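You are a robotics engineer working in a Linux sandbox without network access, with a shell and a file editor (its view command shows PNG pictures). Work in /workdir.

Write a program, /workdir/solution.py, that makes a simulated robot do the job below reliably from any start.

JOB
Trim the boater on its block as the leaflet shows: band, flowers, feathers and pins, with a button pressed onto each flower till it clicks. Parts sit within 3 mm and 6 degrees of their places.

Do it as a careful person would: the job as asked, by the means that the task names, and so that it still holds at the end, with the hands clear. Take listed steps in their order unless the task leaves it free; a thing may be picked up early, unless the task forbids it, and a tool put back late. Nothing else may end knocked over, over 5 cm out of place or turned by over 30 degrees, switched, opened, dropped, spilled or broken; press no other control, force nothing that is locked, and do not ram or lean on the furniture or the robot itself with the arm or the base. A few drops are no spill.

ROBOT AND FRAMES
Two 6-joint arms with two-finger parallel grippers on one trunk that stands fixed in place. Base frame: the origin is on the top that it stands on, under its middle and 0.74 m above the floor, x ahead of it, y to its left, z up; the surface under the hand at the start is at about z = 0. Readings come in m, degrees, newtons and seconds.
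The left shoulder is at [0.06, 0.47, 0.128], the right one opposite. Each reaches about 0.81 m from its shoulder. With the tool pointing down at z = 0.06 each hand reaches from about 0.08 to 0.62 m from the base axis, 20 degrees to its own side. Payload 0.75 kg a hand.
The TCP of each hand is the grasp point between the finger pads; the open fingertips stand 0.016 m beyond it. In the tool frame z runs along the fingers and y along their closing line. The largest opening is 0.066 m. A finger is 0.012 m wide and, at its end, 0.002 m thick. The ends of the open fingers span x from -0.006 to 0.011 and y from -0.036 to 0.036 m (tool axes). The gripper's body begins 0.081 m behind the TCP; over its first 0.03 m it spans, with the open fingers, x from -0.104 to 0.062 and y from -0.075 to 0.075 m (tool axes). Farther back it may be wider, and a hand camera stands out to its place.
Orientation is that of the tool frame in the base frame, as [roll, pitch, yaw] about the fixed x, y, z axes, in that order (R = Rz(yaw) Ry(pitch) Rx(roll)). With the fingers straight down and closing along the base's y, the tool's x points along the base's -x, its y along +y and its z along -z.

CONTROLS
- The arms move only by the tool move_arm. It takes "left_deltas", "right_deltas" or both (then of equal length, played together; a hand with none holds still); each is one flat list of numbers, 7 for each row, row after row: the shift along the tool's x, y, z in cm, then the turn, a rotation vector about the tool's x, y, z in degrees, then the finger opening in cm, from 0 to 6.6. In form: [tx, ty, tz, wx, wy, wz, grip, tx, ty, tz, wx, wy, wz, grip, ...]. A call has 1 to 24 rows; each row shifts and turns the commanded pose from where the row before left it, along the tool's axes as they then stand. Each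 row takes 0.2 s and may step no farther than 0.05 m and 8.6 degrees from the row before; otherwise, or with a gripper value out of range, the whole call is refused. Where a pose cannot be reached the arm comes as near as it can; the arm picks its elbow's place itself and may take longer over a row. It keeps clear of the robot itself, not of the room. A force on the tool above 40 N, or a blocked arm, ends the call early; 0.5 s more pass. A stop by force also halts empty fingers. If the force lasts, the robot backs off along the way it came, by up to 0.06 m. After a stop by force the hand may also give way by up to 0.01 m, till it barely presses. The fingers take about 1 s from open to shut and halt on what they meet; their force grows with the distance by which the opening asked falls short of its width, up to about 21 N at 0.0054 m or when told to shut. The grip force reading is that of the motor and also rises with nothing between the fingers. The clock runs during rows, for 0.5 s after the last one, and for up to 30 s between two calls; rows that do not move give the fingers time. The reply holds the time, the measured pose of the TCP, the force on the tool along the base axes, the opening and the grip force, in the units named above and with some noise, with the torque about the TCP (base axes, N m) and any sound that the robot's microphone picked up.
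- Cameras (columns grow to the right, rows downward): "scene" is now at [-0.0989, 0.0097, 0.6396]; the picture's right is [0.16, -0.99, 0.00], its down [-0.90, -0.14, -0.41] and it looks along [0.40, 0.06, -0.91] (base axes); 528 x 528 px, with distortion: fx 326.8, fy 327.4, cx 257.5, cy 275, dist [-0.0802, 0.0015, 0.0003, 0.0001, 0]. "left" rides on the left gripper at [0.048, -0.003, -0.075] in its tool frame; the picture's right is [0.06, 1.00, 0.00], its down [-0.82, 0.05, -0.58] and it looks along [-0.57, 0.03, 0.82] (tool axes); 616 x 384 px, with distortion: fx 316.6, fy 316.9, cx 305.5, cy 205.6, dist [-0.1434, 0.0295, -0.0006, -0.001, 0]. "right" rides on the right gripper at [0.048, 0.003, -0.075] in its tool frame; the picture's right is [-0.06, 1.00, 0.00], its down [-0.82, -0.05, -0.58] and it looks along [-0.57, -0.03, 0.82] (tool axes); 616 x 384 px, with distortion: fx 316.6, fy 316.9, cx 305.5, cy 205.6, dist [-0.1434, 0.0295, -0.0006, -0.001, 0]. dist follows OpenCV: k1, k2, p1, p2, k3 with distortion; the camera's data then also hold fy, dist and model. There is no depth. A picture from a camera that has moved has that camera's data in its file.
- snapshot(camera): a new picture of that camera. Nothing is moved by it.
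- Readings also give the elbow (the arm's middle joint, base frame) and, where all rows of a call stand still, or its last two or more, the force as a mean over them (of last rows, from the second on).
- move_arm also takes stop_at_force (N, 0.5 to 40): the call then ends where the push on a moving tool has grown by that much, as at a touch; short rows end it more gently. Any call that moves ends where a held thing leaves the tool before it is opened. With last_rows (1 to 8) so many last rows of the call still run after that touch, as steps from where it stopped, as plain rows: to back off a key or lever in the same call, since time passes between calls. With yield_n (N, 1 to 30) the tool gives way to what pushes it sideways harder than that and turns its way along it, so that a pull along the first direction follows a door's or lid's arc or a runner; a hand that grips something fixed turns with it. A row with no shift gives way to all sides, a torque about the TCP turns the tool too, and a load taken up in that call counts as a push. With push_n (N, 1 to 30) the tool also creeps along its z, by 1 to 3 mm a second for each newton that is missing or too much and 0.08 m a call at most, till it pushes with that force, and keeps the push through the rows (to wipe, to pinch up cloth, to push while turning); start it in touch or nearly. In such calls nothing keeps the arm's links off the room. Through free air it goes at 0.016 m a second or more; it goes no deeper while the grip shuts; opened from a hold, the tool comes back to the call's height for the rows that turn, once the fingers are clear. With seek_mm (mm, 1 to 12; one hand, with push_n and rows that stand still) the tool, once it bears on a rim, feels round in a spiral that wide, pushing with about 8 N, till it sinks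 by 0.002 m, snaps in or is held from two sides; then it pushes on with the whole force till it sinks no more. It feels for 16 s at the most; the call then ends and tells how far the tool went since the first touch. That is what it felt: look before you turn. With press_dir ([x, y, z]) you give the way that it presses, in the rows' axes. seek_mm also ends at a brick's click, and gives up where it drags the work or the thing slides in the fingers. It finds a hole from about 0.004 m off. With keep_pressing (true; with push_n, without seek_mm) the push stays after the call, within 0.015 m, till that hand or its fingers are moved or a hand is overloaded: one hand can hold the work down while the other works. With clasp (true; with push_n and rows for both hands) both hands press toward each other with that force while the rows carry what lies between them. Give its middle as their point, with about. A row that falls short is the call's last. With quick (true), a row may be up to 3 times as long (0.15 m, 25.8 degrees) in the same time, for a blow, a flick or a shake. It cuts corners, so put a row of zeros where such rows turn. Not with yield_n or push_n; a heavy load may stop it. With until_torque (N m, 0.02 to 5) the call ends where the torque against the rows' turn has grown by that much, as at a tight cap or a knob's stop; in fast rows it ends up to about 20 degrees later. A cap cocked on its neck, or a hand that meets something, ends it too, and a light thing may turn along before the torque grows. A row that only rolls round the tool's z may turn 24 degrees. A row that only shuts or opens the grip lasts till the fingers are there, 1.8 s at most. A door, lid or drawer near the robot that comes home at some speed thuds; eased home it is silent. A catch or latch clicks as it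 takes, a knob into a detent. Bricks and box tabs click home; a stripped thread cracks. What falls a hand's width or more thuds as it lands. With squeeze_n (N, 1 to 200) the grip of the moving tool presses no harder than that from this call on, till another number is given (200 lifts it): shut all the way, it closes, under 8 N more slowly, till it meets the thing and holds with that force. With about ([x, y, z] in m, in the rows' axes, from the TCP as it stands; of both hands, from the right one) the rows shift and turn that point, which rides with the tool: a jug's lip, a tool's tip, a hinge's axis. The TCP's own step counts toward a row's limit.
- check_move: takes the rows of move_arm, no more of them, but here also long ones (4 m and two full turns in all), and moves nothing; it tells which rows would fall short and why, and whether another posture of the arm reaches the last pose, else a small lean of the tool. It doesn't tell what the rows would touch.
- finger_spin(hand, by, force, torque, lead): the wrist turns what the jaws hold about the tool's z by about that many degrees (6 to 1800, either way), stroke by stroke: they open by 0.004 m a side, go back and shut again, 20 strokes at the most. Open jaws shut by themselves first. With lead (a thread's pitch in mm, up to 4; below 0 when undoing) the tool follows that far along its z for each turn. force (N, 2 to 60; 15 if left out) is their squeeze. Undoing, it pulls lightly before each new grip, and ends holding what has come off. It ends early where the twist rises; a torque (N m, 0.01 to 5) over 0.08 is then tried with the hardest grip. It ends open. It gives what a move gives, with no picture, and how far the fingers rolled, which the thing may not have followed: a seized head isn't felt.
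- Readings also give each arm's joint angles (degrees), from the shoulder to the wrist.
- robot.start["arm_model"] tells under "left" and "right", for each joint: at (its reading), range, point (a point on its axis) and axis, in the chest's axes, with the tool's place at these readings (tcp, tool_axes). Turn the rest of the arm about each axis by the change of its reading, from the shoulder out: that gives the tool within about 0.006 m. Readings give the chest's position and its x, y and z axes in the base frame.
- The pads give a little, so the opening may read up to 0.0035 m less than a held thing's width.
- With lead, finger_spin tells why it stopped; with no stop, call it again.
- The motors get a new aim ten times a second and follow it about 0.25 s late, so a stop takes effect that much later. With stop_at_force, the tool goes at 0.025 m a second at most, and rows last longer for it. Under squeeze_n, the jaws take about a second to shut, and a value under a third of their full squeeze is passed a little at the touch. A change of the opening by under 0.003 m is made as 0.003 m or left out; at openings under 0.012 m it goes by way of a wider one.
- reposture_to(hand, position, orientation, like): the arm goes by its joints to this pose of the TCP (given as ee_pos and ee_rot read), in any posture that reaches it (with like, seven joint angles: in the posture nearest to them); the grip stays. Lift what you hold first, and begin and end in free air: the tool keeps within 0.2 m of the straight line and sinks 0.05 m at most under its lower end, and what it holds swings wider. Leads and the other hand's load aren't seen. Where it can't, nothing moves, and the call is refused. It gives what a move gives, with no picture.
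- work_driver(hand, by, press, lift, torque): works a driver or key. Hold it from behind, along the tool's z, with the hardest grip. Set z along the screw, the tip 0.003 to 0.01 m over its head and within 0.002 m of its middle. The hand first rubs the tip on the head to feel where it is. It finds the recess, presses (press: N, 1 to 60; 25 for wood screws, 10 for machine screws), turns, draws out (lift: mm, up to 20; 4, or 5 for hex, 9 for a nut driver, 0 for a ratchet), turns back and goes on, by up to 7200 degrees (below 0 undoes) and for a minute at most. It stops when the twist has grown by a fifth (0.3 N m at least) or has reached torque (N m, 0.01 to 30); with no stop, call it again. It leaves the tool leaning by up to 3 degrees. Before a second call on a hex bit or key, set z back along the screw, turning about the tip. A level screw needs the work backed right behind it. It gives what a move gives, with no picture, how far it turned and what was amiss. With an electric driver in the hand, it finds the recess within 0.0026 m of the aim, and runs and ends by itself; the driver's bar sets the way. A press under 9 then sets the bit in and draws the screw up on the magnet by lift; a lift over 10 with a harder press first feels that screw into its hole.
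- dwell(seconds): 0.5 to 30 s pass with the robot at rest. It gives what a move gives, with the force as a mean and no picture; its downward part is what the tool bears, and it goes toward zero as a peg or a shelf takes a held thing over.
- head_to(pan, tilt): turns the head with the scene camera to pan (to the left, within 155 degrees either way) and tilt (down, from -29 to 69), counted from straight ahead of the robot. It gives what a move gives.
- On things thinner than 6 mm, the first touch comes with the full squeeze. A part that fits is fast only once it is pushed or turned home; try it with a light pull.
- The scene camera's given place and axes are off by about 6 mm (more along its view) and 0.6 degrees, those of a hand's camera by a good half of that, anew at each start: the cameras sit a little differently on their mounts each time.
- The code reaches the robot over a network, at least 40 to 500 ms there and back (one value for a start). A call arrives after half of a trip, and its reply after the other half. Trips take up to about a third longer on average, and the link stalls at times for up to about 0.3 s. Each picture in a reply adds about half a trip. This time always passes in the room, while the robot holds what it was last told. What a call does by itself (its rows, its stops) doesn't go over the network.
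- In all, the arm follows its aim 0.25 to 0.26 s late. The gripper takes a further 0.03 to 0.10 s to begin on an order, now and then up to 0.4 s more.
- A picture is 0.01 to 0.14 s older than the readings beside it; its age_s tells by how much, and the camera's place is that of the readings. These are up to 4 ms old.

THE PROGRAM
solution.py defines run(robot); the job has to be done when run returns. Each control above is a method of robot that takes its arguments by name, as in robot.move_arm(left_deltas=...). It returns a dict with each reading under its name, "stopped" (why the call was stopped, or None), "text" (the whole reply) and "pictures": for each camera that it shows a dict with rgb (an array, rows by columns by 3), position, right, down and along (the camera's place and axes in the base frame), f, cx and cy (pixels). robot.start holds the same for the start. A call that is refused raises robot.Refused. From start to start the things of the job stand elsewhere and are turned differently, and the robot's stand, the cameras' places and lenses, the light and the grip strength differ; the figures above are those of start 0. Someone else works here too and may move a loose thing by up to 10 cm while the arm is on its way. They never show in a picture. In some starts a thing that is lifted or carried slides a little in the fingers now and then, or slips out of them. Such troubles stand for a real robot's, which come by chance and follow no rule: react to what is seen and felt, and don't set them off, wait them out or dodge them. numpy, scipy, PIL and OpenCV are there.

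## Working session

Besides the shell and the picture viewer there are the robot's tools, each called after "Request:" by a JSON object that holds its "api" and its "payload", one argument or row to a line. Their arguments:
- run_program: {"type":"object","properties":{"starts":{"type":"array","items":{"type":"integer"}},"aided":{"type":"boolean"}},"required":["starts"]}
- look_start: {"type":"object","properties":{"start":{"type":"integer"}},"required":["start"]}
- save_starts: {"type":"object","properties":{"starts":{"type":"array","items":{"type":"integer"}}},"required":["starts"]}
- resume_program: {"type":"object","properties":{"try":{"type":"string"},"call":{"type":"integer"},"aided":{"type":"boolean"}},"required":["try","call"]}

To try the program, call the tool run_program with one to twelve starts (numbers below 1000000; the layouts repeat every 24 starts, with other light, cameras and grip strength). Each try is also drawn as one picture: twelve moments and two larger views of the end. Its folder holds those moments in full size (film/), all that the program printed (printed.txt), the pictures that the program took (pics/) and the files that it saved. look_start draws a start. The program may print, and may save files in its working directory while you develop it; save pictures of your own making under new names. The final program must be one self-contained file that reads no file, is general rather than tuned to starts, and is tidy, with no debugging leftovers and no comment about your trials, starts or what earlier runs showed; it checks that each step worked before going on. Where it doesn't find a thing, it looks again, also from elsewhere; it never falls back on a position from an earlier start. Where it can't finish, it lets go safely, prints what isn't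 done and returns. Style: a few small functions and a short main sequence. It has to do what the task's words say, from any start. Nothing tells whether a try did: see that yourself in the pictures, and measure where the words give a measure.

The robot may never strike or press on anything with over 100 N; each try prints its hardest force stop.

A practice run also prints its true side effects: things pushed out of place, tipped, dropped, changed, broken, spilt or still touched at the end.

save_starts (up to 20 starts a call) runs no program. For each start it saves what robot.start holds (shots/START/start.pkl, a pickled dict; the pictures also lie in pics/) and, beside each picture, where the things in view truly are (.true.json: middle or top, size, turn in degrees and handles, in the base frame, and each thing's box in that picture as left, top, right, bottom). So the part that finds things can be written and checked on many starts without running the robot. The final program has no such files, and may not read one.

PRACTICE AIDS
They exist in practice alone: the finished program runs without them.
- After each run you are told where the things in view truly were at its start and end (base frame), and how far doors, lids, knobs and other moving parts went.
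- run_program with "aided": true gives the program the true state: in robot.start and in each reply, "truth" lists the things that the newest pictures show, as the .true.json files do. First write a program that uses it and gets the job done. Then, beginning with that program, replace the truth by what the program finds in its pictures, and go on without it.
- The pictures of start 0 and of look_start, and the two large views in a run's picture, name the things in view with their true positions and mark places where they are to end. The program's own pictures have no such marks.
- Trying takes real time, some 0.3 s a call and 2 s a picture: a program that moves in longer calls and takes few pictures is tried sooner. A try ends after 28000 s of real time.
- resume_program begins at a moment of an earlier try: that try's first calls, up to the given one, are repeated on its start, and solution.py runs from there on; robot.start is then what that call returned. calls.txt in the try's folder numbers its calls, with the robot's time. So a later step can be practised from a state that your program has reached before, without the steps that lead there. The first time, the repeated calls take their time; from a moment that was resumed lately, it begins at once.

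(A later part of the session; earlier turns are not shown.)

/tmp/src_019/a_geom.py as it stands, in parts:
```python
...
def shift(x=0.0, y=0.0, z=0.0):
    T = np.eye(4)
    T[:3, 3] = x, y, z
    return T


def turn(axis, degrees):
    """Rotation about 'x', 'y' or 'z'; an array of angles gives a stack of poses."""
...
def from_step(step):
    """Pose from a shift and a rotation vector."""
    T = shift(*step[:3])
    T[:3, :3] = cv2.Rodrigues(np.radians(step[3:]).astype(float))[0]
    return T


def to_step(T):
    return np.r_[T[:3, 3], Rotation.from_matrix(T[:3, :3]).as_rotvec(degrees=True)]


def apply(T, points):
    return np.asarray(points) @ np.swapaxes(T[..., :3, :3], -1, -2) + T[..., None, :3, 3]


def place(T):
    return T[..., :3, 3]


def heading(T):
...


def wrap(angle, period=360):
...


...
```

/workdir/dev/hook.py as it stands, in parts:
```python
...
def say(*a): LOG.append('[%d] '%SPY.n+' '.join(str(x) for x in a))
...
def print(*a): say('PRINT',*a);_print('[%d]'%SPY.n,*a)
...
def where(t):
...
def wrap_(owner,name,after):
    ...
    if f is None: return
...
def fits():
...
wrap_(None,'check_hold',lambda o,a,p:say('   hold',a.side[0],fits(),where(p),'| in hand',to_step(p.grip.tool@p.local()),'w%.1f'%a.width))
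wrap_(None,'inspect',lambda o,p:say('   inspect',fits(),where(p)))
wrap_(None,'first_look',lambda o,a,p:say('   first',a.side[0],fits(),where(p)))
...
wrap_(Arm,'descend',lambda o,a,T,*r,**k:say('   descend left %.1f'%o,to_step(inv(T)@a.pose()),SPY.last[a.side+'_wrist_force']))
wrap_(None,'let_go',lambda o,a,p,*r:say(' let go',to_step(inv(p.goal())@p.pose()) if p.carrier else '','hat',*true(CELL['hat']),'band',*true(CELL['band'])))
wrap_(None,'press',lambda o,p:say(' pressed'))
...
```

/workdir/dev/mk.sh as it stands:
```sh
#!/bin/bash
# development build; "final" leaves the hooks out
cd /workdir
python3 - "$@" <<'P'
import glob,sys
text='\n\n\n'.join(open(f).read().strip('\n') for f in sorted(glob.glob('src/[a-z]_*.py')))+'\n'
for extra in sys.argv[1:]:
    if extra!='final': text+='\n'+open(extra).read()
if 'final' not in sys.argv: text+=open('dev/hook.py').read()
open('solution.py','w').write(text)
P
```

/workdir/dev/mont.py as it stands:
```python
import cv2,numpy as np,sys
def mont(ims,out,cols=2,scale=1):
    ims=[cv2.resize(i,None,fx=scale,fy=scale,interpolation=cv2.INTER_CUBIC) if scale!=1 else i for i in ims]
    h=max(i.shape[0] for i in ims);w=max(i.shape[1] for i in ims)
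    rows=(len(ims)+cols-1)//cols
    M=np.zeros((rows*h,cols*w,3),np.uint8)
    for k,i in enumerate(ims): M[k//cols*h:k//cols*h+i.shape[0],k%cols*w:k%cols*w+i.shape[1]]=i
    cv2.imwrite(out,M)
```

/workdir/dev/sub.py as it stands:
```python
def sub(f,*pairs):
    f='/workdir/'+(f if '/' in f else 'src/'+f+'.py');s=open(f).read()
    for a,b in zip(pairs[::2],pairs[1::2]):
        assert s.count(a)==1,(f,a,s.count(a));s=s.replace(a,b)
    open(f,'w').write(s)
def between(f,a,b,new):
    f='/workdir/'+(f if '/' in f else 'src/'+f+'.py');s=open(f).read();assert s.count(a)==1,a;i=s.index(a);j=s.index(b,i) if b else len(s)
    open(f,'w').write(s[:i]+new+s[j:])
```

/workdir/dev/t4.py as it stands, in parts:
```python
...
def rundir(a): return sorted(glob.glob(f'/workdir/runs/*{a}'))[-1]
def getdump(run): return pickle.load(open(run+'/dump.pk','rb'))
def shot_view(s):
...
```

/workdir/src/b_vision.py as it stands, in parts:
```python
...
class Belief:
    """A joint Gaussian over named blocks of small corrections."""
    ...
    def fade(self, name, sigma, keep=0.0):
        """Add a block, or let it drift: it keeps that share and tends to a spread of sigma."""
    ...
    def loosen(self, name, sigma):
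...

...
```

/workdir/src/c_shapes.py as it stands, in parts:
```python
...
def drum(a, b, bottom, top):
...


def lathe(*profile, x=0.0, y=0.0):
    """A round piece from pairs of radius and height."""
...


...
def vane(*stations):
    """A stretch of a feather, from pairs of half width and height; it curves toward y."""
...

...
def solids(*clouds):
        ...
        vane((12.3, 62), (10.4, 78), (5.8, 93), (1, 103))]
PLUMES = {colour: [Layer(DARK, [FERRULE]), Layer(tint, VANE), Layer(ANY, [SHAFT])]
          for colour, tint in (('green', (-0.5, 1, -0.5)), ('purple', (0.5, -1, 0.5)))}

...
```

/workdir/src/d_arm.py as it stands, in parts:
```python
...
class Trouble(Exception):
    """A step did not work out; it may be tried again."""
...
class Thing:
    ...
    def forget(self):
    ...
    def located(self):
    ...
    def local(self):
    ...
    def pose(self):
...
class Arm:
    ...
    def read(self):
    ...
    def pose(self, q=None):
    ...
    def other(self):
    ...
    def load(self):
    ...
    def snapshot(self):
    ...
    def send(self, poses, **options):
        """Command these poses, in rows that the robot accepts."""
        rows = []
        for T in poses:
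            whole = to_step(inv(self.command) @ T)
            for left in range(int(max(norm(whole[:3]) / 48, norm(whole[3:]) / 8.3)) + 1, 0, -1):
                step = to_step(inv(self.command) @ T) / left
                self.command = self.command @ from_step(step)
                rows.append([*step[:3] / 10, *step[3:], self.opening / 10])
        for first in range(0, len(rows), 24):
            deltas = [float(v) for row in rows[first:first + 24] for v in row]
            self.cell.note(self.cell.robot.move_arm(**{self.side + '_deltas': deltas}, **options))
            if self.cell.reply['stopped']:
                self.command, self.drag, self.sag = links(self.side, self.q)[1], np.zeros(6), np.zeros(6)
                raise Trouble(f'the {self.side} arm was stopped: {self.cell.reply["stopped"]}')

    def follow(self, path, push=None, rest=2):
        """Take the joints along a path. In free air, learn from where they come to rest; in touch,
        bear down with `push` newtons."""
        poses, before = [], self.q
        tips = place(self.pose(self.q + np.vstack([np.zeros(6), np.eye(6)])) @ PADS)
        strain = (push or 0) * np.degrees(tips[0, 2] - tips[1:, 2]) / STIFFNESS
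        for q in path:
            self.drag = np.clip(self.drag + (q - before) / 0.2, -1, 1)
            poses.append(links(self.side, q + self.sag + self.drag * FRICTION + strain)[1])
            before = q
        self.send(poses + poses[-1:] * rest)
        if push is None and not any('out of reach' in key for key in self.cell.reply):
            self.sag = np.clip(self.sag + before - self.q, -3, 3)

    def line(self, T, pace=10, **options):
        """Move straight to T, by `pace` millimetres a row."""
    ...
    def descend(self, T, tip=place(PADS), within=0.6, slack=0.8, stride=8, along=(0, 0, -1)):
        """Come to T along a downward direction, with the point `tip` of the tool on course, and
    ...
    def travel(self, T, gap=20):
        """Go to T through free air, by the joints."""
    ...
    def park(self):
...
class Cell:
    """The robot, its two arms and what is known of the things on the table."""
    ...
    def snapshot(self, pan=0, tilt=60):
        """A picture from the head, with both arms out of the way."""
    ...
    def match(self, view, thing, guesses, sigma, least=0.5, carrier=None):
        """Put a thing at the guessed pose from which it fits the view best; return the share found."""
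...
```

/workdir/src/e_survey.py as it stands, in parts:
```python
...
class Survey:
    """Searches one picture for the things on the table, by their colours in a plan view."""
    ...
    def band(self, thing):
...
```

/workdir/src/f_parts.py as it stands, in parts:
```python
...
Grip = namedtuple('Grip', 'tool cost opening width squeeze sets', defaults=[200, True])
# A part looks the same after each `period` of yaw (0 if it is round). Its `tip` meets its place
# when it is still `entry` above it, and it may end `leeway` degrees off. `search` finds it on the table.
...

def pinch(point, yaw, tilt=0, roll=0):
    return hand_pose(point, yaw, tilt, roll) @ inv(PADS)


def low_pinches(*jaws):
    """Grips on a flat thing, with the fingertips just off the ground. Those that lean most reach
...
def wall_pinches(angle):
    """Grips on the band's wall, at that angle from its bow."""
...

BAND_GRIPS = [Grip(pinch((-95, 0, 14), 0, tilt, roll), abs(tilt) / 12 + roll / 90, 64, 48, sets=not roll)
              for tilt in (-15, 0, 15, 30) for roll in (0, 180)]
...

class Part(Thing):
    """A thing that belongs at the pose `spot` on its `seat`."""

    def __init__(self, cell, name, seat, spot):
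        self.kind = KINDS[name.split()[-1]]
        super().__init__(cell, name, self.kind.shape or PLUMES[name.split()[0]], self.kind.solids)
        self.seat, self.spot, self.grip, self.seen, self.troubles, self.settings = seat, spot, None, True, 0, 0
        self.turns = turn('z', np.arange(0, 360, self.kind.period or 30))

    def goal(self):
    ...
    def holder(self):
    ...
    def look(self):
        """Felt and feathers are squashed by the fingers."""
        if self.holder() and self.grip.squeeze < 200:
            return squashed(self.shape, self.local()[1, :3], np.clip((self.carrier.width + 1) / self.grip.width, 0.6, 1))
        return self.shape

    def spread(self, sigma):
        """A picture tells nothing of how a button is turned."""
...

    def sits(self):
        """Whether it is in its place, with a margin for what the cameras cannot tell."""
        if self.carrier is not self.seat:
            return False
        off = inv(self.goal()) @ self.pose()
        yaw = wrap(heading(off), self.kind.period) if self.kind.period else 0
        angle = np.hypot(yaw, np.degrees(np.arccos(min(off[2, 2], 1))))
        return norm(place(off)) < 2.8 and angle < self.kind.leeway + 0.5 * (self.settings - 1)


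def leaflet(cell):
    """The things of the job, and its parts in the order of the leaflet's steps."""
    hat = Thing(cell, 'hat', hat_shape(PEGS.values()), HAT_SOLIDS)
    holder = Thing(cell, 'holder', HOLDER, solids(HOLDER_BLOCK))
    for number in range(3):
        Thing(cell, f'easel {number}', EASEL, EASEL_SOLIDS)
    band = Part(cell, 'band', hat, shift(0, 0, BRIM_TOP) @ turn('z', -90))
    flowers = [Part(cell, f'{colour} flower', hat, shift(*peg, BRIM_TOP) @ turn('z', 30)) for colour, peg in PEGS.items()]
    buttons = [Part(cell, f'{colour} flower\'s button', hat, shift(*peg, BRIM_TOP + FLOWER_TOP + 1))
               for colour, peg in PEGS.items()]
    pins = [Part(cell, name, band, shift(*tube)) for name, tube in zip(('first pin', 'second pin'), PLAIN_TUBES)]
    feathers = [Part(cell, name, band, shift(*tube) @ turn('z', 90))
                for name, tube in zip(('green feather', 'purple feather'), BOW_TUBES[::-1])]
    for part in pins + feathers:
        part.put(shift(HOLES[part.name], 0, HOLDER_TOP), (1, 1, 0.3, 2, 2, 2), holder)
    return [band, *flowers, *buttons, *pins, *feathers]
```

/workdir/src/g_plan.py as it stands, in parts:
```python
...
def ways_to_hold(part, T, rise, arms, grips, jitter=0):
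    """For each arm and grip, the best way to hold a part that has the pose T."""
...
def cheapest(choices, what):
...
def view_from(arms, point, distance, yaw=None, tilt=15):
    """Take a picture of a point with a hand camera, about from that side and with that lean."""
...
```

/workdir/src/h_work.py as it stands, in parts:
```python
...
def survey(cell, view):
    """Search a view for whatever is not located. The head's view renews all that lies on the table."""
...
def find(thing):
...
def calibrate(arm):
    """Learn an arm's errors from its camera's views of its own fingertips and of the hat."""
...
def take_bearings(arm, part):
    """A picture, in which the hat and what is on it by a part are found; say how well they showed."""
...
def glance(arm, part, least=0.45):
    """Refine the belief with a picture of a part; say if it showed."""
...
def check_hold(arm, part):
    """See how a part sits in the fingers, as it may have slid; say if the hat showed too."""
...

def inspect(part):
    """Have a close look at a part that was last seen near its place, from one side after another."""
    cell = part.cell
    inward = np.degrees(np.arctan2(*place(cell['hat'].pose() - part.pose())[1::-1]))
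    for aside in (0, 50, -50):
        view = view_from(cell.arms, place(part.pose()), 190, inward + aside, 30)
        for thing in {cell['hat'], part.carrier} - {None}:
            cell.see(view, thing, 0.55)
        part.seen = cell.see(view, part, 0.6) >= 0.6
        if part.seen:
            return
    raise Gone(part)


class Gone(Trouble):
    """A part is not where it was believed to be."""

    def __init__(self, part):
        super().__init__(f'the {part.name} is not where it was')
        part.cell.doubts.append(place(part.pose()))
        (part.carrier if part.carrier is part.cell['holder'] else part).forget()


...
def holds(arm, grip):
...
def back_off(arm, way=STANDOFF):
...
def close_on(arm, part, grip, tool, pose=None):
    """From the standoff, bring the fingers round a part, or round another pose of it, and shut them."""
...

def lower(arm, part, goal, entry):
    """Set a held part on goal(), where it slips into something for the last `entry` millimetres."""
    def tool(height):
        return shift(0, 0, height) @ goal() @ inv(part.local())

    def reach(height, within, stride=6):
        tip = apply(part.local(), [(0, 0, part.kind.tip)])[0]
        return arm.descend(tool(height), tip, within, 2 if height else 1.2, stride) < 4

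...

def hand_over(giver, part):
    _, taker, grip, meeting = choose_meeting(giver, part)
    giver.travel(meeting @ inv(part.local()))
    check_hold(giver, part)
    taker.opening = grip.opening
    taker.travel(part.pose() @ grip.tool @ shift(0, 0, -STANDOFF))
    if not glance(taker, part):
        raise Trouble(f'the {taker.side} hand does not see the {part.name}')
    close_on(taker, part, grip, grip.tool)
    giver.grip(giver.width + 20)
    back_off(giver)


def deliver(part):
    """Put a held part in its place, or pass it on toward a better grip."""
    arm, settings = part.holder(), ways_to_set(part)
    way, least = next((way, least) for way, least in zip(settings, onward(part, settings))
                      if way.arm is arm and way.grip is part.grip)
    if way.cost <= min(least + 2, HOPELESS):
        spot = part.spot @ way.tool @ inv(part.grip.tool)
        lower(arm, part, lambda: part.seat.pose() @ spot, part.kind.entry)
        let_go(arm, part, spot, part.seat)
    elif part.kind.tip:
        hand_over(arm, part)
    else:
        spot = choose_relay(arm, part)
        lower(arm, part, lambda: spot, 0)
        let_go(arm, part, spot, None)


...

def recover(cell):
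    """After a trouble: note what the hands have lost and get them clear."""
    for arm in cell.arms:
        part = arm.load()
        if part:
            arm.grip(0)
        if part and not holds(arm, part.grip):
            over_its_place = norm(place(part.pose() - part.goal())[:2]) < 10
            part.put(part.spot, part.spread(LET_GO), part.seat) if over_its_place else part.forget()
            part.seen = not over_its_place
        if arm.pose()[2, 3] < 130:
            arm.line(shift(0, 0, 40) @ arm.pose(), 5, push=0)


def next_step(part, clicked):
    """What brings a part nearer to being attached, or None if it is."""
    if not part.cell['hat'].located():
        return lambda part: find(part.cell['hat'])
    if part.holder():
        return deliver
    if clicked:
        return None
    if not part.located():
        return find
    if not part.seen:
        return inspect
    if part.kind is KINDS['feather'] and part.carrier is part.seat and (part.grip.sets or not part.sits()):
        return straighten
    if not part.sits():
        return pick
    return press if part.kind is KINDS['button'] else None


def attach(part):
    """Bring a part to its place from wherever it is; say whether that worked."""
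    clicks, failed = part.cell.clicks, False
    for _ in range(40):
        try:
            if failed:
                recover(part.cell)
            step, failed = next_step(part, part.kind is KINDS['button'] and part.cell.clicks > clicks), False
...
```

View /workdir/pics/a.png

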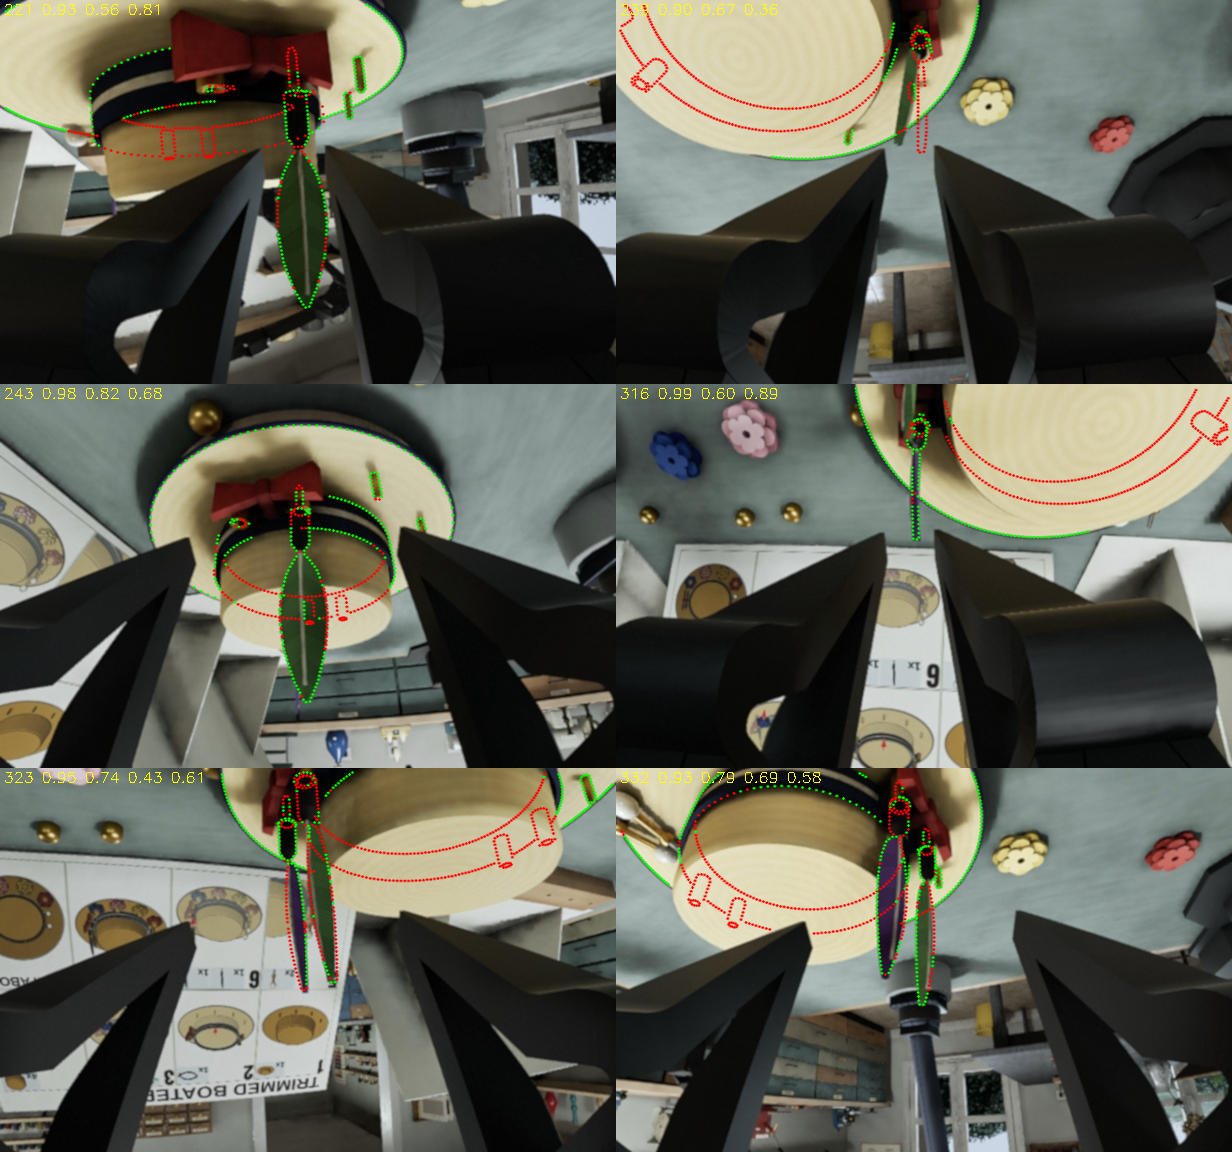

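```bash
cd /workdir && cat dev/lib.py | head -40; cat > dev/f4.py <<'P'
# seated / held feather fit variants against the truth
exec(open('/workdir/dev/t4.py').read().split("if __name__")[0])
import re
def truth_at(D,n,key):
    out=None
    for k,name,kw,r in D['log']:
        if k>n: break
        for t in r.get('truth') or []:
            if key in t['name']: out=t
    return out
RIB=[vane((0.9,27),(0.9,62)),vane((0.9,62),(0.9,96))]
def shapes(col):
    return {'tint':PLUMES[col],'any':[Layer(DARK,[FERRULE]),Layer(ANY,VANE),Layer(ANY,[SHAFT])],'dark':[Layer(DARK,[FERRULE]),Layer(DARK,VANE),Layer(ANY,[SHAFT])]}
for run in sys.argv[1:]:
    D=getdump(rundir(run));band=None
    for s in D['shots']:
        for f in s['fits']:
            if len(f['shape'])==6: band=f['world']
            if len(f['shape'])==3 and len(f['shape'][1][1])==2 and f['shape'][1][0][1] in (1,-1):
                col='green' if f['shape'][1][0][1]==1 else 'purple'
                t=truth_at(D,s['n'],col);c=np.array(t['centre'])*1e3
                held=abs(f['shape'][0][1][0]-FERRULE).max()>1e-6
                if held or abs(c[2]-93)>2 or abs(f['world'][2,3]-51)>4: continue
                G=band@shift(*BOW_TUBES[::-1][col=='purple'])@turn('z',90)
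                v=shot_view(s);out=[]
                for name,shape in shapes(col).items():
                    b=Belief();best=[]
                    def hidden(p,eye): return p[:,2]<G[2,3]
                    for H in [np.eye(4)]+[turn(a,d) for a in 'xy' for d in (4.5,-4.5)]:
                        b.fade('f',(1,1,.7,2,2,5));pose=lambda:G@H@from_step(b['f'])
                        sh=fit(b,v,shape,pose,0.1,hidden);best.append((sh,to_step(inv(G)@pose())))
                    sh,st=max(best,key=lambda x:x[0]);out.append('%s %.2f %4.1f %4.1f %5.1f'%(name,sh,*st[3:]))
                d=inv(G)@np.r_[place(s['cam']),1]
                print(run[-2:],s['n'],col[0],'az %4d'%np.degrees(np.arctan2(d[1],d[0])),'| true tilt',t['tilt'],'yaw %3d'%wrap(t['yaw']-heading(G)),'|',' | '.join(out))
P
python3 dev/f4.py 022_start59 022_start61 022_start62 022_start49
```

```text
import sys,glob,pickle,json,time,os
sys.path.append('/workdir/dev')
from mont import mont
for f in sorted(glob.glob('/workdir/src/[a-z]_*.py')): exec(compile(open(f).read(),f,'exec'))
np.set_printoptions(precision=1,suppress=True,linewidth=200)
def big(view,s=1): return cv2.resize(view.rgb[:,:,::-1].astype(np.uint8),None,fx=s,fy=s,interpolation=cv2.INTER_CUBIC)
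def dots(im,uv,col=(0,0,255),s=1,r=1):
    for u,v in np.reshape(uv,(-1,2)):
        if abs(u)<5000 and abs(v)<5000: cv2.circle(im,(int(((u+.5)*s-.5)*16),int(((v+.5)*s-.5)*16)),int(r*16),col,-1,cv2.LINE_AA,4)
def overlay(im,view,shape,T,s=1,r=1):
    e=outline(view,shape,inv(view.pose())@T)
    if len(e.points)==0: return
    m,st=edge_offsets(view,e,2);ok=(st>.05)&(abs(m)<1.2);uv=view.pixels(e.points)
    dots(im,uv[ok],(0,255,0),s,r);dots(im,uv[~ok],(0,0,255),s,r)
def given(p):
    T=shift(*np.multiply(p['position'],1e3));T[:3,:3]=np.transpose([p['right'],p['down'],p['along']]);return T
def gview(p,cam='scene'):
    T=given(p);return View(cam,p,lambda:T)
def truth_of(layout):
    T={}
    for f in glob.glob(f'/workdir/shots/{layout%24}/pics/*.true.json'):
        for t in json.load(open(f))['things']: T[(t['name'],tuple(t['centre']))]=t
    return [dict(t,p=np.array(t['centre'])*1e3) for t in T.values()]
def collected():
    return {int(f.split('start')[1].split('/')[0]):pickle.load(open(f,'rb')) for f in sorted(glob.glob('/workdir/runs/016*/views.pk'))}
59 221 g az  -59 | true tilt 4 yaw  14 | tint 0.79 -3.2  0.2   9.0 | any 0.86 -3.0  0.7  12.9 | dark 0.77 -3.0  0.7  12.2
59 225 g az    4 | true tilt 4 yaw  14 | tint 0.55 -4.1  0.6   8.9 | any 0.84 -3.1  5.2   8.3 | dark 0.80 -3.3  4.6   8.9
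59 227 g az    1 | true tilt 4 yaw  14 | tint 0.49 -6.0  0.4  -0.1 | any 0.81 -2.6  5.5   6.5 | dark 0.69 -3.0  3.7   8.8
59 239 g az    5 | true tilt 5 yaw   0 | tint 0.45 -4.1  1.8  -2.8 | any 0.80 -4.2  1.7  -3.5 | dark 0.76 -3.9  3.4  -4.4
59 243 g az -102 | true tilt 5 yaw   0 | tint 0.72 -1.3  1.4   4.8 | any 0.90 -0.6  1.0   2.0 | dark 0.86 -1.3  1.3   2.9
59 299 p az  -62 | true tilt 1 yaw   0 | tint 0.83 -0.2 -0.3  -4.1 | any 0.90 -0.2 -0.1  -1.8 | dark 0.69 -1.3 -0.2   0.1
59 304 p az  167 | true tilt 1 yaw   0 | tint 0.91 -0.2 -1.2  -0.6 | any 0.79 -0.6 -0.8  -3.8 | dark 0.83 -0.5 -0.8  -3.6
59 306 p az  168 | true tilt 1 yaw   0 | tint 0.85 -0.0 -0.3  -1.8 | any 0.72 -0.0 -6.1  -1.5 | dark 0.66 -0.1 -0.3  -1.8
59 316 p az  167 | true tilt 0 yaw   0 | tint 0.87  0.4 -1.0  -3.8 | any 0.82  0.6  2.3  -1.5 | dark 0.80  0.5 -0.5  -2.3
59 321 g az -161 | true tilt 0 yaw  -2 | tint 0.50  0.3 -0.4   0.8 | any 0.75 -0.7  2.8   0.6 | dark 0.74 -0.2  1.1   0.6
59 321 p az -165 | true tilt 0 yaw   1 | tint 0.83 -0.3 -0.9   8.0 | any 0.94  0.1 -0.7   4.8 | dark 0.94 -0.2  0.4   4.8
59 323 g az -160 | true tilt 0 yaw  -2 | tint 0.52  0.9 -2.2   1.4 | any 0.72  0.5 -0.3   1.1 | dark 0.70  0.1  0.6   1.2
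59 323 p az -164 | true tilt 0 yaw   1 | tint 0.76 -1.4  2.6   7.3 | any 0.92  0.8 -3.6   4.3 | dark 0.92  0.3 -1.8   4.1
59 325 g az -160 | true tilt 0 yaw  -2 | tint 0.56 -0.4  2.3   1.3 | any 0.74  0.4 -0.3   1.5 | dark 0.72  1.8 -3.5   2.4
59 325 p az -164 | true tilt 0 yaw   1 | tint 0.75 -0.9 -0.3   7.8 | any 0.96  0.1 -0.7   4.0 | dark 0.96  0.1 -0.8   3.9
59 327 g az -160 | true tilt 0 yaw  -2 | tint 0.54 -0.3  2.4   1.1 | any 0.74  0.4 -0.2   1.5 | dark 0.73 -0.6  2.4   1.0
59 327 p az -164 | true tilt 0 yaw   1 | tint 0.75 -1.1  2.3   7.8 | any 0.93 -0.0 -0.3   4.2 | dark 0.94 -0.7  2.4   4.0
59 332 g az  -21 | true tilt 0 yaw  -2 | tint 0.71 -0.7 -1.4  -5.1 | any 0.95  1.5  5.0  -6.4 | dark 0.82  0.2  1.6  -5.9
59 332 p az  -27 | true tilt 0 yaw   1 | tint 0.67  1.4  0.4  -3.4 | any 0.72  0.4 -0.9  -2.7 | dark 0.59 -0.4 -1.9  -2.4
61 234 g az  -56 | true tilt 0 yaw   7 | tint 0.94 -0.5  0.1   5.5 | any 0.96  0.3  0.7   6.9 | dark 0.81  0.5  0.8   5.9
61 239 g az  171 | true tilt 0 yaw   7 | tint 0.78  0.3 -1.0   6.0 | any 0.74  0.3 -0.7   5.1 | dark 0.69  0.2 -1.3  -5.2
61 241 g az  170 | true tilt 0 yaw   7 | tint 0.75  0.3 -0.9   4.8 | any 0.73  0.4 -5.3  -7.6 | dark 0.59  0.1 -0.6  -8.9
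61 251 g az  171 | true tilt 1 yaw   1 | tint 0.80 -0.7 -0.9   0.9 | any 0.82 -1.0 -0.7   0.5 | dark 0.71 -0.8 -0.6  -1.7
61 303 p az  -58 | true tilt 0 yaw   4 | tint 0.89 -1.3 -0.5   4.2 | any 0.88 -0.8 -0.2   5.2 | dark 0.76 -1.3 -0.4   5.2
61 308 p az  169 | true tilt 0 yaw   5 | tint 0.85  0.1 -1.5   0.9 | any 0.97 -0.0 -1.3  -4.8 | dark 0.94  0.2 -5.9  -4.8
61 310 p az  171 | true tilt 0 yaw   5 | tint 0.75  0.1 -0.7  -2.9 | any 0.82  0.4  2.5   2.8 | dark 0.84  0.3  0.1   2.4
61 320 p az  170 | true tilt 0 yaw  -1 | tint 0.91  0.2 -0.6  -1.9 | any 0.81  0.1  1.3  -0.9 | dark 0.79  0.3 -6.8  -0.2
61 324 g az -164 | true tilt 0 yaw   0 | tint 0.62 -0.6  3.7   4.7 | any 0.77 -0.0 -0.4   2.8 | dark 0.68  0.2 -1.5   3.1
61 324 p az -168 | true tilt 0 yaw   0 | tint 0.94 -1.0  3.0   5.1 | any 0.96 -0.0 -1.1   2.9 | dark 0.97  0.0 -1.0   3.0
61 326 g az -165 | true tilt 0 yaw   0 | tint 0.61 -0.3  3.3   5.2 | any 0.76 -0.4  1.4   3.0 | dark 0.70  0.1 -0.9   3.6
61 326 p az -168 | true tilt 0 yaw   0 | tint 0.94 -0.1 -1.1   5.1 | any 0.92 -0.7  2.5   2.6 | dark 0.94 -0.8  2.6   2.6
61 328 g az -165 | true tilt 0 yaw   0 | tint 0.62 -0.3  3.5   4.9 | any 0.75 -0.4  1.6   2.7 | dark 0.72  0.2 -1.1   3.6
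61 328 p az -168 | true tilt 0 yaw   0 | tint 0.93 -0.9  3.1   4.7 | any 0.96  0.1 -0.7   3.1 | dark 0.94 -0.1  0.0   2.8
61 330 g az -165 | true tilt 0 yaw   0 | tint 0.63  0.9 -0.6   5.5 | any 0.76 -0.3  1.6   2.7 | dark 0.66 -0.5  1.9   3.1
61 330 p az -168 | true tilt 0 yaw   0 | tint 0.92 -0.9  3.0   4.9 | any 0.96 -0.9  3.4   2.6 | dark 0.95 -0.9  3.3   2.6
61 336 g az  -41 | true tilt 0 yaw   0 | tint 0.85  1.8  1.6  -5.1 | any 0.86  1.4  1.1  -4.0 | dark 0.79  1.3  1.0  -4.1
61 336 p az  -51 | true tilt 0 yaw   0 | tint 0.85  2.4  1.2  -5.9 | any 0.86  2.2  1.0  -4.2 | dark 0.73  2.0  0.9  -4.5
62 225 g az  -56 | true tilt 0 yaw   4 | tint 0.95 -1.7 -0.4   2.8 | any 0.94 -1.9 -0.2   4.6 | dark 0.78 -4.7 -0.6   9.5
62 230 g az  172 | true tilt 0 yaw   5 | tint 0.78 -0.1 -1.0  -1.6 | any 0.70 -1.4  1.0  -4.9 | dark 0.73 -3.2  1.0   0.2
62 232 g az  170 | true tilt 0 yaw   5 | tint 0.77  0.1 -1.1   3.6 | any 0.66  0.2 -0.5  -0.0 | dark 0.66  0.2 -0.4   0.2
62 241 g az  170 | true tilt 0 yaw   1 | tint 0.80  0.2 -0.7   2.1 | any 0.67 -0.1 -4.3  -2.0 | dark 0.73 -1.2  0.7  -1.7
62 299 p az  -59 | true tilt 0 yaw   5 | tint 0.86 -0.5 -0.1   4.7 | any 0.95 -0.3  0.0   5.5 | dark 0.79 -0.9 -0.2   5.3
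62 304 p az  170 | true tilt 0 yaw   5 | tint 0.96  0.2 -1.3   1.7 | any 0.90  0.2  0.3  -5.5 | dark 0.75  0.6  0.6   0.2
62 306 p az  171 | true tilt 0 yaw   5 | tint 0.73  0.2 -0.6   2.2 | any 0.78  0.2 -0.2   2.5 | dark 0.65  0.3 -0.3   1.9
62 318 p az  167 | true tilt 0 yaw   2 | tint 0.81  0.1 -0.8  -0.5 | any 0.81  0.4 -0.2  -1.3 | dark 0.82  0.4 -0.3  -1.0
62 322 g az -160 | true tilt 0 yaw   1 | tint 0.56 -0.6  2.9   3.1 | any 0.79 -0.3  1.1   4.0 | dark 0.75  0.9 -2.1   4.8
62 322 p az -164 | true tilt 0 yaw   3 | tint 0.88 -0.4  0.3   7.7 | any 0.95 -0.7  2.7   5.3 | dark 0.92  0.2 -0.6   5.5
62 324 g az -160 | true tilt 0 yaw   1 | tint 0.61 -0.6  3.0   2.8 | any 0.76 -0.2  1.3   3.6 | dark 0.72 -0.4  1.8   3.3
62 324 p az -164 | true tilt 0 yaw   3 | tint 0.85 -1.0  2.6   6.8 | any 0.91 -0.9  2.7   5.1 | dark 0.92  0.9 -4.0   5.3
62 326 g az -161 | true tilt 0 yaw   1 | tint 0.55 -0.4  1.7   9.1 | any 0.79 -0.7  2.7   3.8 | dark 0.73 -0.1  0.5   4.0
62 326 p az -165 | true tilt 0 yaw   3 | tint 0.84 -1.0  3.0   7.1 | any 0.90 -0.7  2.7   5.3 | dark 0.90  0.4 -1.5   5.3
62 328 g az -161 | true tilt 0 yaw   1 | tint 0.59 -0.2  1.8   9.1 | any 0.77 -0.3  1.4   3.7 | dark 0.74 -0.1  0.8   3.8
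62 328 p az -165 | true tilt 0 yaw   3 | tint 0.86 -1.0  3.0   6.9 | any 0.91  0.0 -0.5   5.5 | dark 0.91  1.1 -4.4   5.2
62 334 g az  -38 | true tilt 0 yaw   1 | tint 0.90  2.6  3.2  -3.5 | any 0.93  0.2  0.4  -1.7 | dark 0.88 -0.3 -0.2  -1.0
62 334 p az  -48 | true tilt 0 yaw   3 | tint 0.88  0.2 -0.3  -0.9 | any 0.89  0.1 -0.3  -0.1 | dark 0.73  0.1 -0.1   0.0
49 194 g az  -56 | true tilt 1 yaw   3 | tint 0.90 -0.7  0.2   3.5 | any 0.93 -1.5 -0.2   3.9 | dark 0.84 -3.5 -0.8   6.8
49 198 g az    9 | true tilt 1 yaw   4 | tint 0.80 -0.9 -0.2   2.0 | any 0.91 -0.7 -0.7   1.1 | dark 0.91 -0.7 -0.7   1.1
49 200 g az    7 | true tilt 1 yaw   4 | tint 0.77 -0.3  7.5   0.9 | any 0.87 -0.0  8.6   1.8 | dark 0.82 -0.1  8.0   1.9
49 214 g az   11 | true tilt 4 yaw   1 | tint 0.88 -4.1  0.4  -2.4 | any 0.86 -3.2  8.5  -1.5 | dark 0.86 -3.2  8.5  -1.6
49 216 g az    9 | true tilt 4 yaw   1 | tint 0.81 -4.2 -0.3  -5.9 | any 0.82 -4.1  0.6  -1.0 | dark 0.91 -3.4  5.6  -1.8
49 218 g az    7 | true tilt 4 yaw   0 | tint 0.69 -4.4  0.2  -3.5 | any 0.87 -4.2 -0.1  -0.8 | dark 0.88 -4.2 -0.4  -0.8
49 227 g az   11 | true tilt 0 yaw   0 | tint 0.89  0.2  0.8   1.0 | any 0.88  0.3  0.5   0.2 | dark 0.89  0.3  0.4  -0.2
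49 288 p az  -57 | true tilt 1 yaw   4 | tint 0.88 -0.8  0.1   2.1 | any 0.95 -0.7  0.3   4.5 | dark 0.79 -2.7 -0.5   5.5
49 293 p az  174 | true tilt 1 yaw   4 | tint 0.88 -0.6 -0.5   4.8 | any 0.93 -0.9  0.5   4.1 | dark 0.95 -0.8  0.5   4.1
49 295 p az  173 | true tilt 1 yaw   4 | tint 0.85 -1.0  0.2   2.6 | any 0.81 -0.9  0.6   1.8 | dark 0.80 -0.5 -3.8   2.5
49 304 p az  173 | true tilt 0 yaw  -1 | tint 0.96 -0.2 -0.3   0.9 | any 0.89 -0.1  0.1   0.1 | dark 0.87 -0.1  0.1   0.3
49 308 g az -156 | true tilt 0 yaw   0 | tint 0.66  0.5 -1.2   5.0 | any 0.80  0.6 -1.3   4.7 | dark 0.74  0.5 -0.4   4.4
49 308 p az -161 | true tilt 0 yaw   0 | tint 0.72 -1.0  2.1   1.4 | any 0.93  1.4 -4.6   2.9 | dark 0.92 -0.3 -0.1   1.7
49 310 g az -156 | true tilt 0 yaw   0 | tint 0.65 -0.2  1.7   4.1 | any 0.77  0.9 -1.6   4.8 | dark 0.79 -0.3  2.4   3.8
49 310 p az -161 | true tilt 0 yaw   0 | tint 0.69 -0.8  1.9   0.7 | any 0.97  0.3 -1.4   2.7 | dark 0.92  0.3 -1.3   2.5
49 312 g az -157 | true tilt 0 yaw   0 | tint 0.62  0.4  0.5   4.6 | any 0.82 -0.0  0.7   3.9 | dark 0.80  1.8 -2.9   5.3
49 312 p az -162 | true tilt 0 yaw   0 | tint 0.63 -1.0  2.1   1.3 | any 0.93  1.3 -4.3   2.8 | dark 0.89  1.3 -4.3   2.6
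49 314 g az -157 | true tilt 0 yaw   0 | tint 0.60  1.3 -0.9   4.1 | any 0.79  0.1  1.0   4.5 | dark 0.78  1.4 -1.9   5.0
49 314 p az -162 | true tilt 0 yaw   0 | tint 0.67 -0.7  1.8   0.1 | any 0.95  0.1 -0.7   2.3 | dark 0.91  0.1 -0.7   2.2
49 319 g az  -16 | true tilt 0 yaw   0 | tint 0.66 -0.2 -0.4  -1.2 | any 0.97  0.7  2.6  -2.7 | dark 0.86  0.4  1.8  -2.6
49 319 p az  -22 | true tilt 0 yaw   0 | tint 0.72  0.8  0.3  -4.4 | any 0.79  0.9  2.1  -3.9 | dark 0.72  0.2 -1.2  -4.0
```

```bash
cd /workdir && python3 - <<'P'
exec(open('dev/sub.py').read())
sub('c_shapes','''PLUMES = {colour: [Layer(DARK, [FERRULE]), Layer(tint, VANE), Layer(ANY, [SHAFT])]
          for colour, tint in (('green', (-0.5, 1, -0.5)), ('purple', (0.5, -1, 0.5)))}''',
'''FEATHER = [Layer(DARK, [FERRULE]), Layer(ANY, VANE), Layer(ANY, [SHAFT])]''')

between('f_parts','# A part looks the same','def pinch(','''# A part looks the same after each `period` of yaw (0 if it is round). Its `tip` meets its place when
# it is still `entry` above it. It is let go `drop` above it, as a part that is pressed on its seat
# jolts the hat, and may end `leeway` degrees off. `search` finds it on the table, and a pinch with
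# one of `rights` lines it up in its place.
Kind = namedtuple('Kind', 'shape solids grips period tip entry drop leeway search rights', defaults=[None, ()])


''')
between('f_parts','BAND_GRIPS = [Grip','class Part','''TUBE_GRIPS = [Grip(pinch((-95, 0, 14), 0, tilt, roll), abs(tilt) / 12 + roll / 90, 64, 48, sets=not roll)
              for tilt in (-15, 0, 15, 30) for roll in (0, 180)]
WALL_GRIPS = [grip for angle in (50, 90, 130, 230, 270, 310) for grip in wall_pinches(angle)]
PEARL_GRIPS = [Grip(pinch((0, 0, 33), 0, tilt), tilt / 30, 28, 14.5) for tilt in (0, 12, 25)]
VANE_GRIPS = [Grip(shift(0, 2.7, 68) @ turn('x', -4) @ pinch((0, 0, 0), yaw, tilt), 0, 24, 6.3, 10, False)
              for yaw in (0, 180) for tilt in (15, 30, 45, 55)]
FERRULE_GRIPS = [Grip(pinch((0, 0, 12), yaw, tilt), 0, 22, 10, 4)
                 for yaw in (-120, -90, -60, 45, 90, 105, 120) for tilt in (50, 60)]
KINDS = {
    'band': Kind(BAND, solids(drum(85, 75, 0, BAND_TOP), BOW, LUGS), TUBE_GRIPS + WALL_GRIPS, period=360, tip=0,
                 entry=CROWN_TOP - BRIM_TOP, drop=2.5, leeway=1.3, search=Survey.band, rights=TUBE_GRIPS[::2]),
    'flower': Kind(FLOWER, solids(lathe((23, 0), (23, 5), (15, FLOWER_TOP))), low_pinches(54, 44.7, 3), period=60,
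                   tip=0, entry=PEG_TOP - BRIM_TOP, drop=2, leeway=4, search=Survey.flower),
    'button': Kind(BUTTON, solids(*BUTTON[0].pieces), low_pinches(28, 18), period=0, tip=0,
                   entry=PEG_TOP - BRIM_TOP - FLOWER_TOP, drop=2, leeway=20, search=Survey.button),
    'pin': Kind(PIN, solids(PEARL, lathe((4, 0), (3, 28)), SHAFT), PEARL_GRIPS, period=0, tip=-SHAFT_LENGTH,
                entry=SHAFT_LENGTH, drop=11, leeway=6),
    'feather': Kind(FEATHER, solids(FERRULE, np.vstack(VANE), SHAFT), VANE_GRIPS + FERRULE_GRIPS, period=360,
                    tip=-SHAFT_LENGTH, entry=SHAFT_LENGTH, drop=11, leeway=3.5, rights=VANE_GRIPS)}


''')
sub('f_parts',"self.kind.shape or PLUMES[name.split()[0]]","self.kind.shape",
 "np.clip((self.carrier.width + 1) / self.grip.width, 0.6, 1)","np.clip(self.carrier.width / self.grip.width, 0.6, 1)",
 '''    def sits(self):
        """Whether it is in its place, with a margin for what the cameras cannot tell."""
        if self.carrier is not self.seat:
            return False
        off = inv(self.goal()) @ self.pose()
        yaw = wrap(heading(off), self.kind.period) if self.kind.period else 0
        angle = np.hypot(yaw, np.degrees(np.arccos(min(off[2, 2], 1))))
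        return norm(place(off)) < 2.8 and angle < self.kind.leeway + 0.5 * (self.settings - 1)
''','''    def sits(self, way=2.8, angle=None):
        """Whether it is in its place, with a margin for what the cameras cannot tell."""
        if self.carrier is not self.seat:
            return False
        off = inv(self.goal()) @ self.pose()
        yaw = wrap(heading(off), self.kind.period) if self.kind.period else 0
        turned = np.hypot(yaw, np.degrees(np.arccos(min(off[2, 2], 1))))
        return norm(place(off)) < way and turned < (angle or self.kind.leeway + 0.4 * (self.settings - 1))
''',
 '''    return [band, *flowers, *buttons, *pins, *feathers]''','''    return [band, *flowers, *buttons, band, *pins, *feathers, *pins, *feathers]''',
 '''"""The things of the job, and its parts in the order of the leaflet's steps."""''',
 '''"""The things of the job, and its parts in the order of the leaflet's steps. Those that later
    steps may disturb come up a second time, to be checked."""''')

sub('d_arm','''        """Command these poses, in rows that the robot accepts."""''','''        """Command these poses, in rows that the robot accepts; return why it stopped, if it did."""''',
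'''                raise Trouble(f'the {self.side} arm was stopped: {self.cell.reply["stopped"]}')''','''                return self.cell.reply['stopped']''',
'''        self.send(poses + poses[-1:] * rest)
''','''        stop = self.send(poses + poses[-1:] * rest)
        if stop:
            raise Trouble(f'the {self.side} arm was stopped: {stop}')
''')

between('h_work','def inspect(part)','class Gone','''def at_rest(view, part, least):
    """Find a part near where it was let go; say if it showed. A feather may lean to its curved side."""
    T = part.spot if part.carrier is part.seat else part.local()
    leans = (0, -4.3) if part.kind is KINDS['feather'] else (0,)
    return part.cell.match(view, part, T @ turn('x', leans), part.spread(LET_GO), least, part.carrier) >= least


def inspect(part):
    """Have a close look at a part that was last seen near its place, from one side after another."""
    cell = part.cell
    inward = np.degrees(np.arctan2(*place(cell['hat'].pose() - part.pose())[1::-1]))
    yaw, distance = (-40, 270) if part is cell['band'] else (inward / 4, 190)
    nudged(cell)
    for aside in (0, 50, -50):
        view = view_from(cell.arms, place(part.pose()), distance, yaw + aside, 30)
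        for thing in filter(None, dict.fromkeys((cell['hat'], part.carrier))):
            cell.see(view, thing, 0.55)
        part.seen = at_rest(view, part, 0.6)
        if part.seen:
            return
    raise Gone(part)


''')
between('h_work','def lower(','def hand_over','''def lower(arm, part, goal, entry, drop):
    """Bring a held part to `drop` above goal(); it slips into something for the last `entry` millimetres."""
    def tool(height):
        return shift(0, 0, height) @ goal() @ inv(part.local())

    def reach(height, within, stride=6):
        tip = apply(part.local(), [(0, 0, part.kind.tip)])[0]
        arrived = arm.descend(tool(height), tip, within, 2 if height > drop else 1.2, stride) < 4
        if height <= entry or not arrived:
            nudged(part.cell)
        if height != entry + 4 or not arrived:
            check_hold(arm, part)
        return arrived

    arm.other().park()
    arm.travel(tool(entry + 35))
    if not check_hold(arm, part) and entry:
        find(part.cell['hat'])
        arm.travel(tool(entry + 35))
        check_hold(arm, part)
    stages = [height for height in (22, 8) if height < entry - 10] + [drop]
    for _ in range(4):
        reach(entry + 11, 2, 12)
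        if reach(entry + 4, 0.5) and all(reach(height, 0.8) for height in stages):
            if part.pose()[2, 3] - goal()[2, 3] < drop + 3.5:
                return
        arm.line(shift(0, 0, max(tool(entry + 18)[2, 3] - arm.pose()[2, 3], 5)) @ arm.pose(), 4, push=0)
        check_hold(arm, part)
    raise Trouble(f'the {part.name} does not go home')


def nudged(cell):
    for name in ('hat', 'band'):
        cell.belief.loosen(name, NUDGE)


def let_go(arm, part, T, seat):
    """Ease the fingers off a part that should now come to the pose T on its seat, and check it."""
    arm.grip(0, squeeze_n=2)
    arm.grip(min(part.grip.opening, arm.width + 12))
    part.put(T, part.spread(LET_GO), seat)
    part.settings, part.seen = part.settings + (seat is part.seat), False
    nudged(part.cell)
    back_off(arm, 60)
    part.seen = at_rest(take_bearings(arm, part)[0], part, 0.5)


def straighten(part):
    """Line up a part that is twisted or leans in its place, by a pinch where it should be."""
    _, arm, grip, tool = cheapest(ways_to_hold(part, part.goal(), 1, part.cell.arms, part.kind.rights),
                                  f'straighten the {part.name}')
    arm.other().park()
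    arm.opening = grip.opening
    arm.travel(part.goal() @ tool @ shift(0, 0, -STANDOFF))
    glance(arm, part)
    close_on(arm, part, grip, tool, part.goal)
    let_go(arm, part, part.spot, part.seat)


''')
sub('h_work',"lower(arm, part, lambda: part.seat.pose() @ spot, part.kind.entry)","lower(arm, part, lambda: part.seat.pose() @ spot, part.kind.entry, part.kind.drop)",
"lower(arm, part, lambda: spot, 0)","lower(arm, part, lambda: spot, 0, 1.5)",
"    giver.grip(giver.width + 20)\n","    giver.grip(giver.width + 20)\n")
between('h_work','def recover(',None,'''def recover(cell):
    """After a trouble: note what the hands have lost and get them clear."""
    for arm in cell.arms:
        part = arm.load()
        if part:
            arm.grip(0, squeeze_n=part.grip.squeeze)
        if part and not holds(arm, part.grip):
            if norm(place(part.pose() - part.goal())[:2]) < 10:
                part.put(part.spot, part.spread(LET_GO), part.seat)
            else:
                part.forget()
            part.seen = False
        if arm.pose()[2, 3] < 130:
            arm.line(shift(0, 0, 40) @ arm.pose(), 5, push=0)


def next_step(part, clicked):
    """What brings a part nearer to being attached, or None if it is."""
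    if not part.cell['hat'].located():
        return lambda part: find(part.cell['hat'])
    if part.holder():
        return deliver
    if clicked:
        return None
    if not part.located():
        return find
    if not part.seen:
        return inspect
    if not part.sits():
        return straighten if part.kind.rights and part.sits(10, 45) else pick
    return press if part.kind is KINDS['button'] else None


def attach(part):
    """Bring a part to its place from wherever it is; say whether that worked."""
    clicks, failed = part.cell.clicks, False
    part.seen &= not part.settings
    for _ in range(40):
        try:
            if failed:
                recover(part.cell)
            step, failed = next_step(part, part.kind is KINDS['button'] and part.cell.clicks > clicks), False
            if step is None:
                return True
            step(part)
        except (Trouble, part.cell.robot.Refused) as trouble:
            print(f'{trouble}; trying again')
            part.troubles, failed = part.troubles + 1, True
            if part.troubles > 7:
                break
    return False


def run(robot):
    cell = Cell(robot)
    parts = leaflet(cell)
    find(cell['hat'])
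    for arm in cell.arms[::-1]:
        calibrate(arm)
    survey(cell, cell.snapshot())
    while parts and attach(parts[0]):
        parts.pop(0)
    for arm in cell.arms:
        arm.park()
    print('Not done: ' + ', '.join(dict.fromkeys(part.name for part in parts)) if parts else 'The boater is trimmed.')
''')
P
grep -n "PLUMES\|BAND_GRIPS\|PIN_GRIPS" -r src dev/*.py | head
```

```text
dev/f4.py:13:    return {'tint':PLUMES[col],'any':[Layer(DARK,[FERRULE]),Layer(ANY,VANE),Layer(ANY,[SHAFT])],'dark':[Layer(DARK,[FERRULE]),Layer(DARK,VANE),Layer(ANY,[SHAFT])]}
```

```bash
cd /workdir && python3 - <<'P'
exec(open('dev/sub.py').read())
sub('h_work','''        if height <= entry or not arrived:
            nudged(part.cell)
        if height != entry + 4 or not arrived:
            check_hold(arm, part)
''','''        if height < entry:
            nudged(part.cell)
        check_hold(arm, part)
''')
sub('dev/hook.py',"wrap_(None,'inspect',lambda o,p:say('   inspect',fits(),where(p)))","wrap_(None,'at_rest',lambda o,v,p,l:say('   rest',fits(),where(p),'off',to_step(inv(p.goal())@p.pose()) if p.carrier else ''))\nwrap_(None,'inspect',lambda o,p:say(' inspected',p.name,p.sits()))\nwrap_(None,'straighten',lambda o,p:say(' straightened',p.name,p.sits()))",
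"say(' let go',to_step(inv(p.goal())@p.pose()) if p.carrier else '','hat'","say(' let go','hat'")
P
dev/mk.sh && python3 -c "import ast;ast.parse(open('solution.py').read())"
```

```text
(no output)
```

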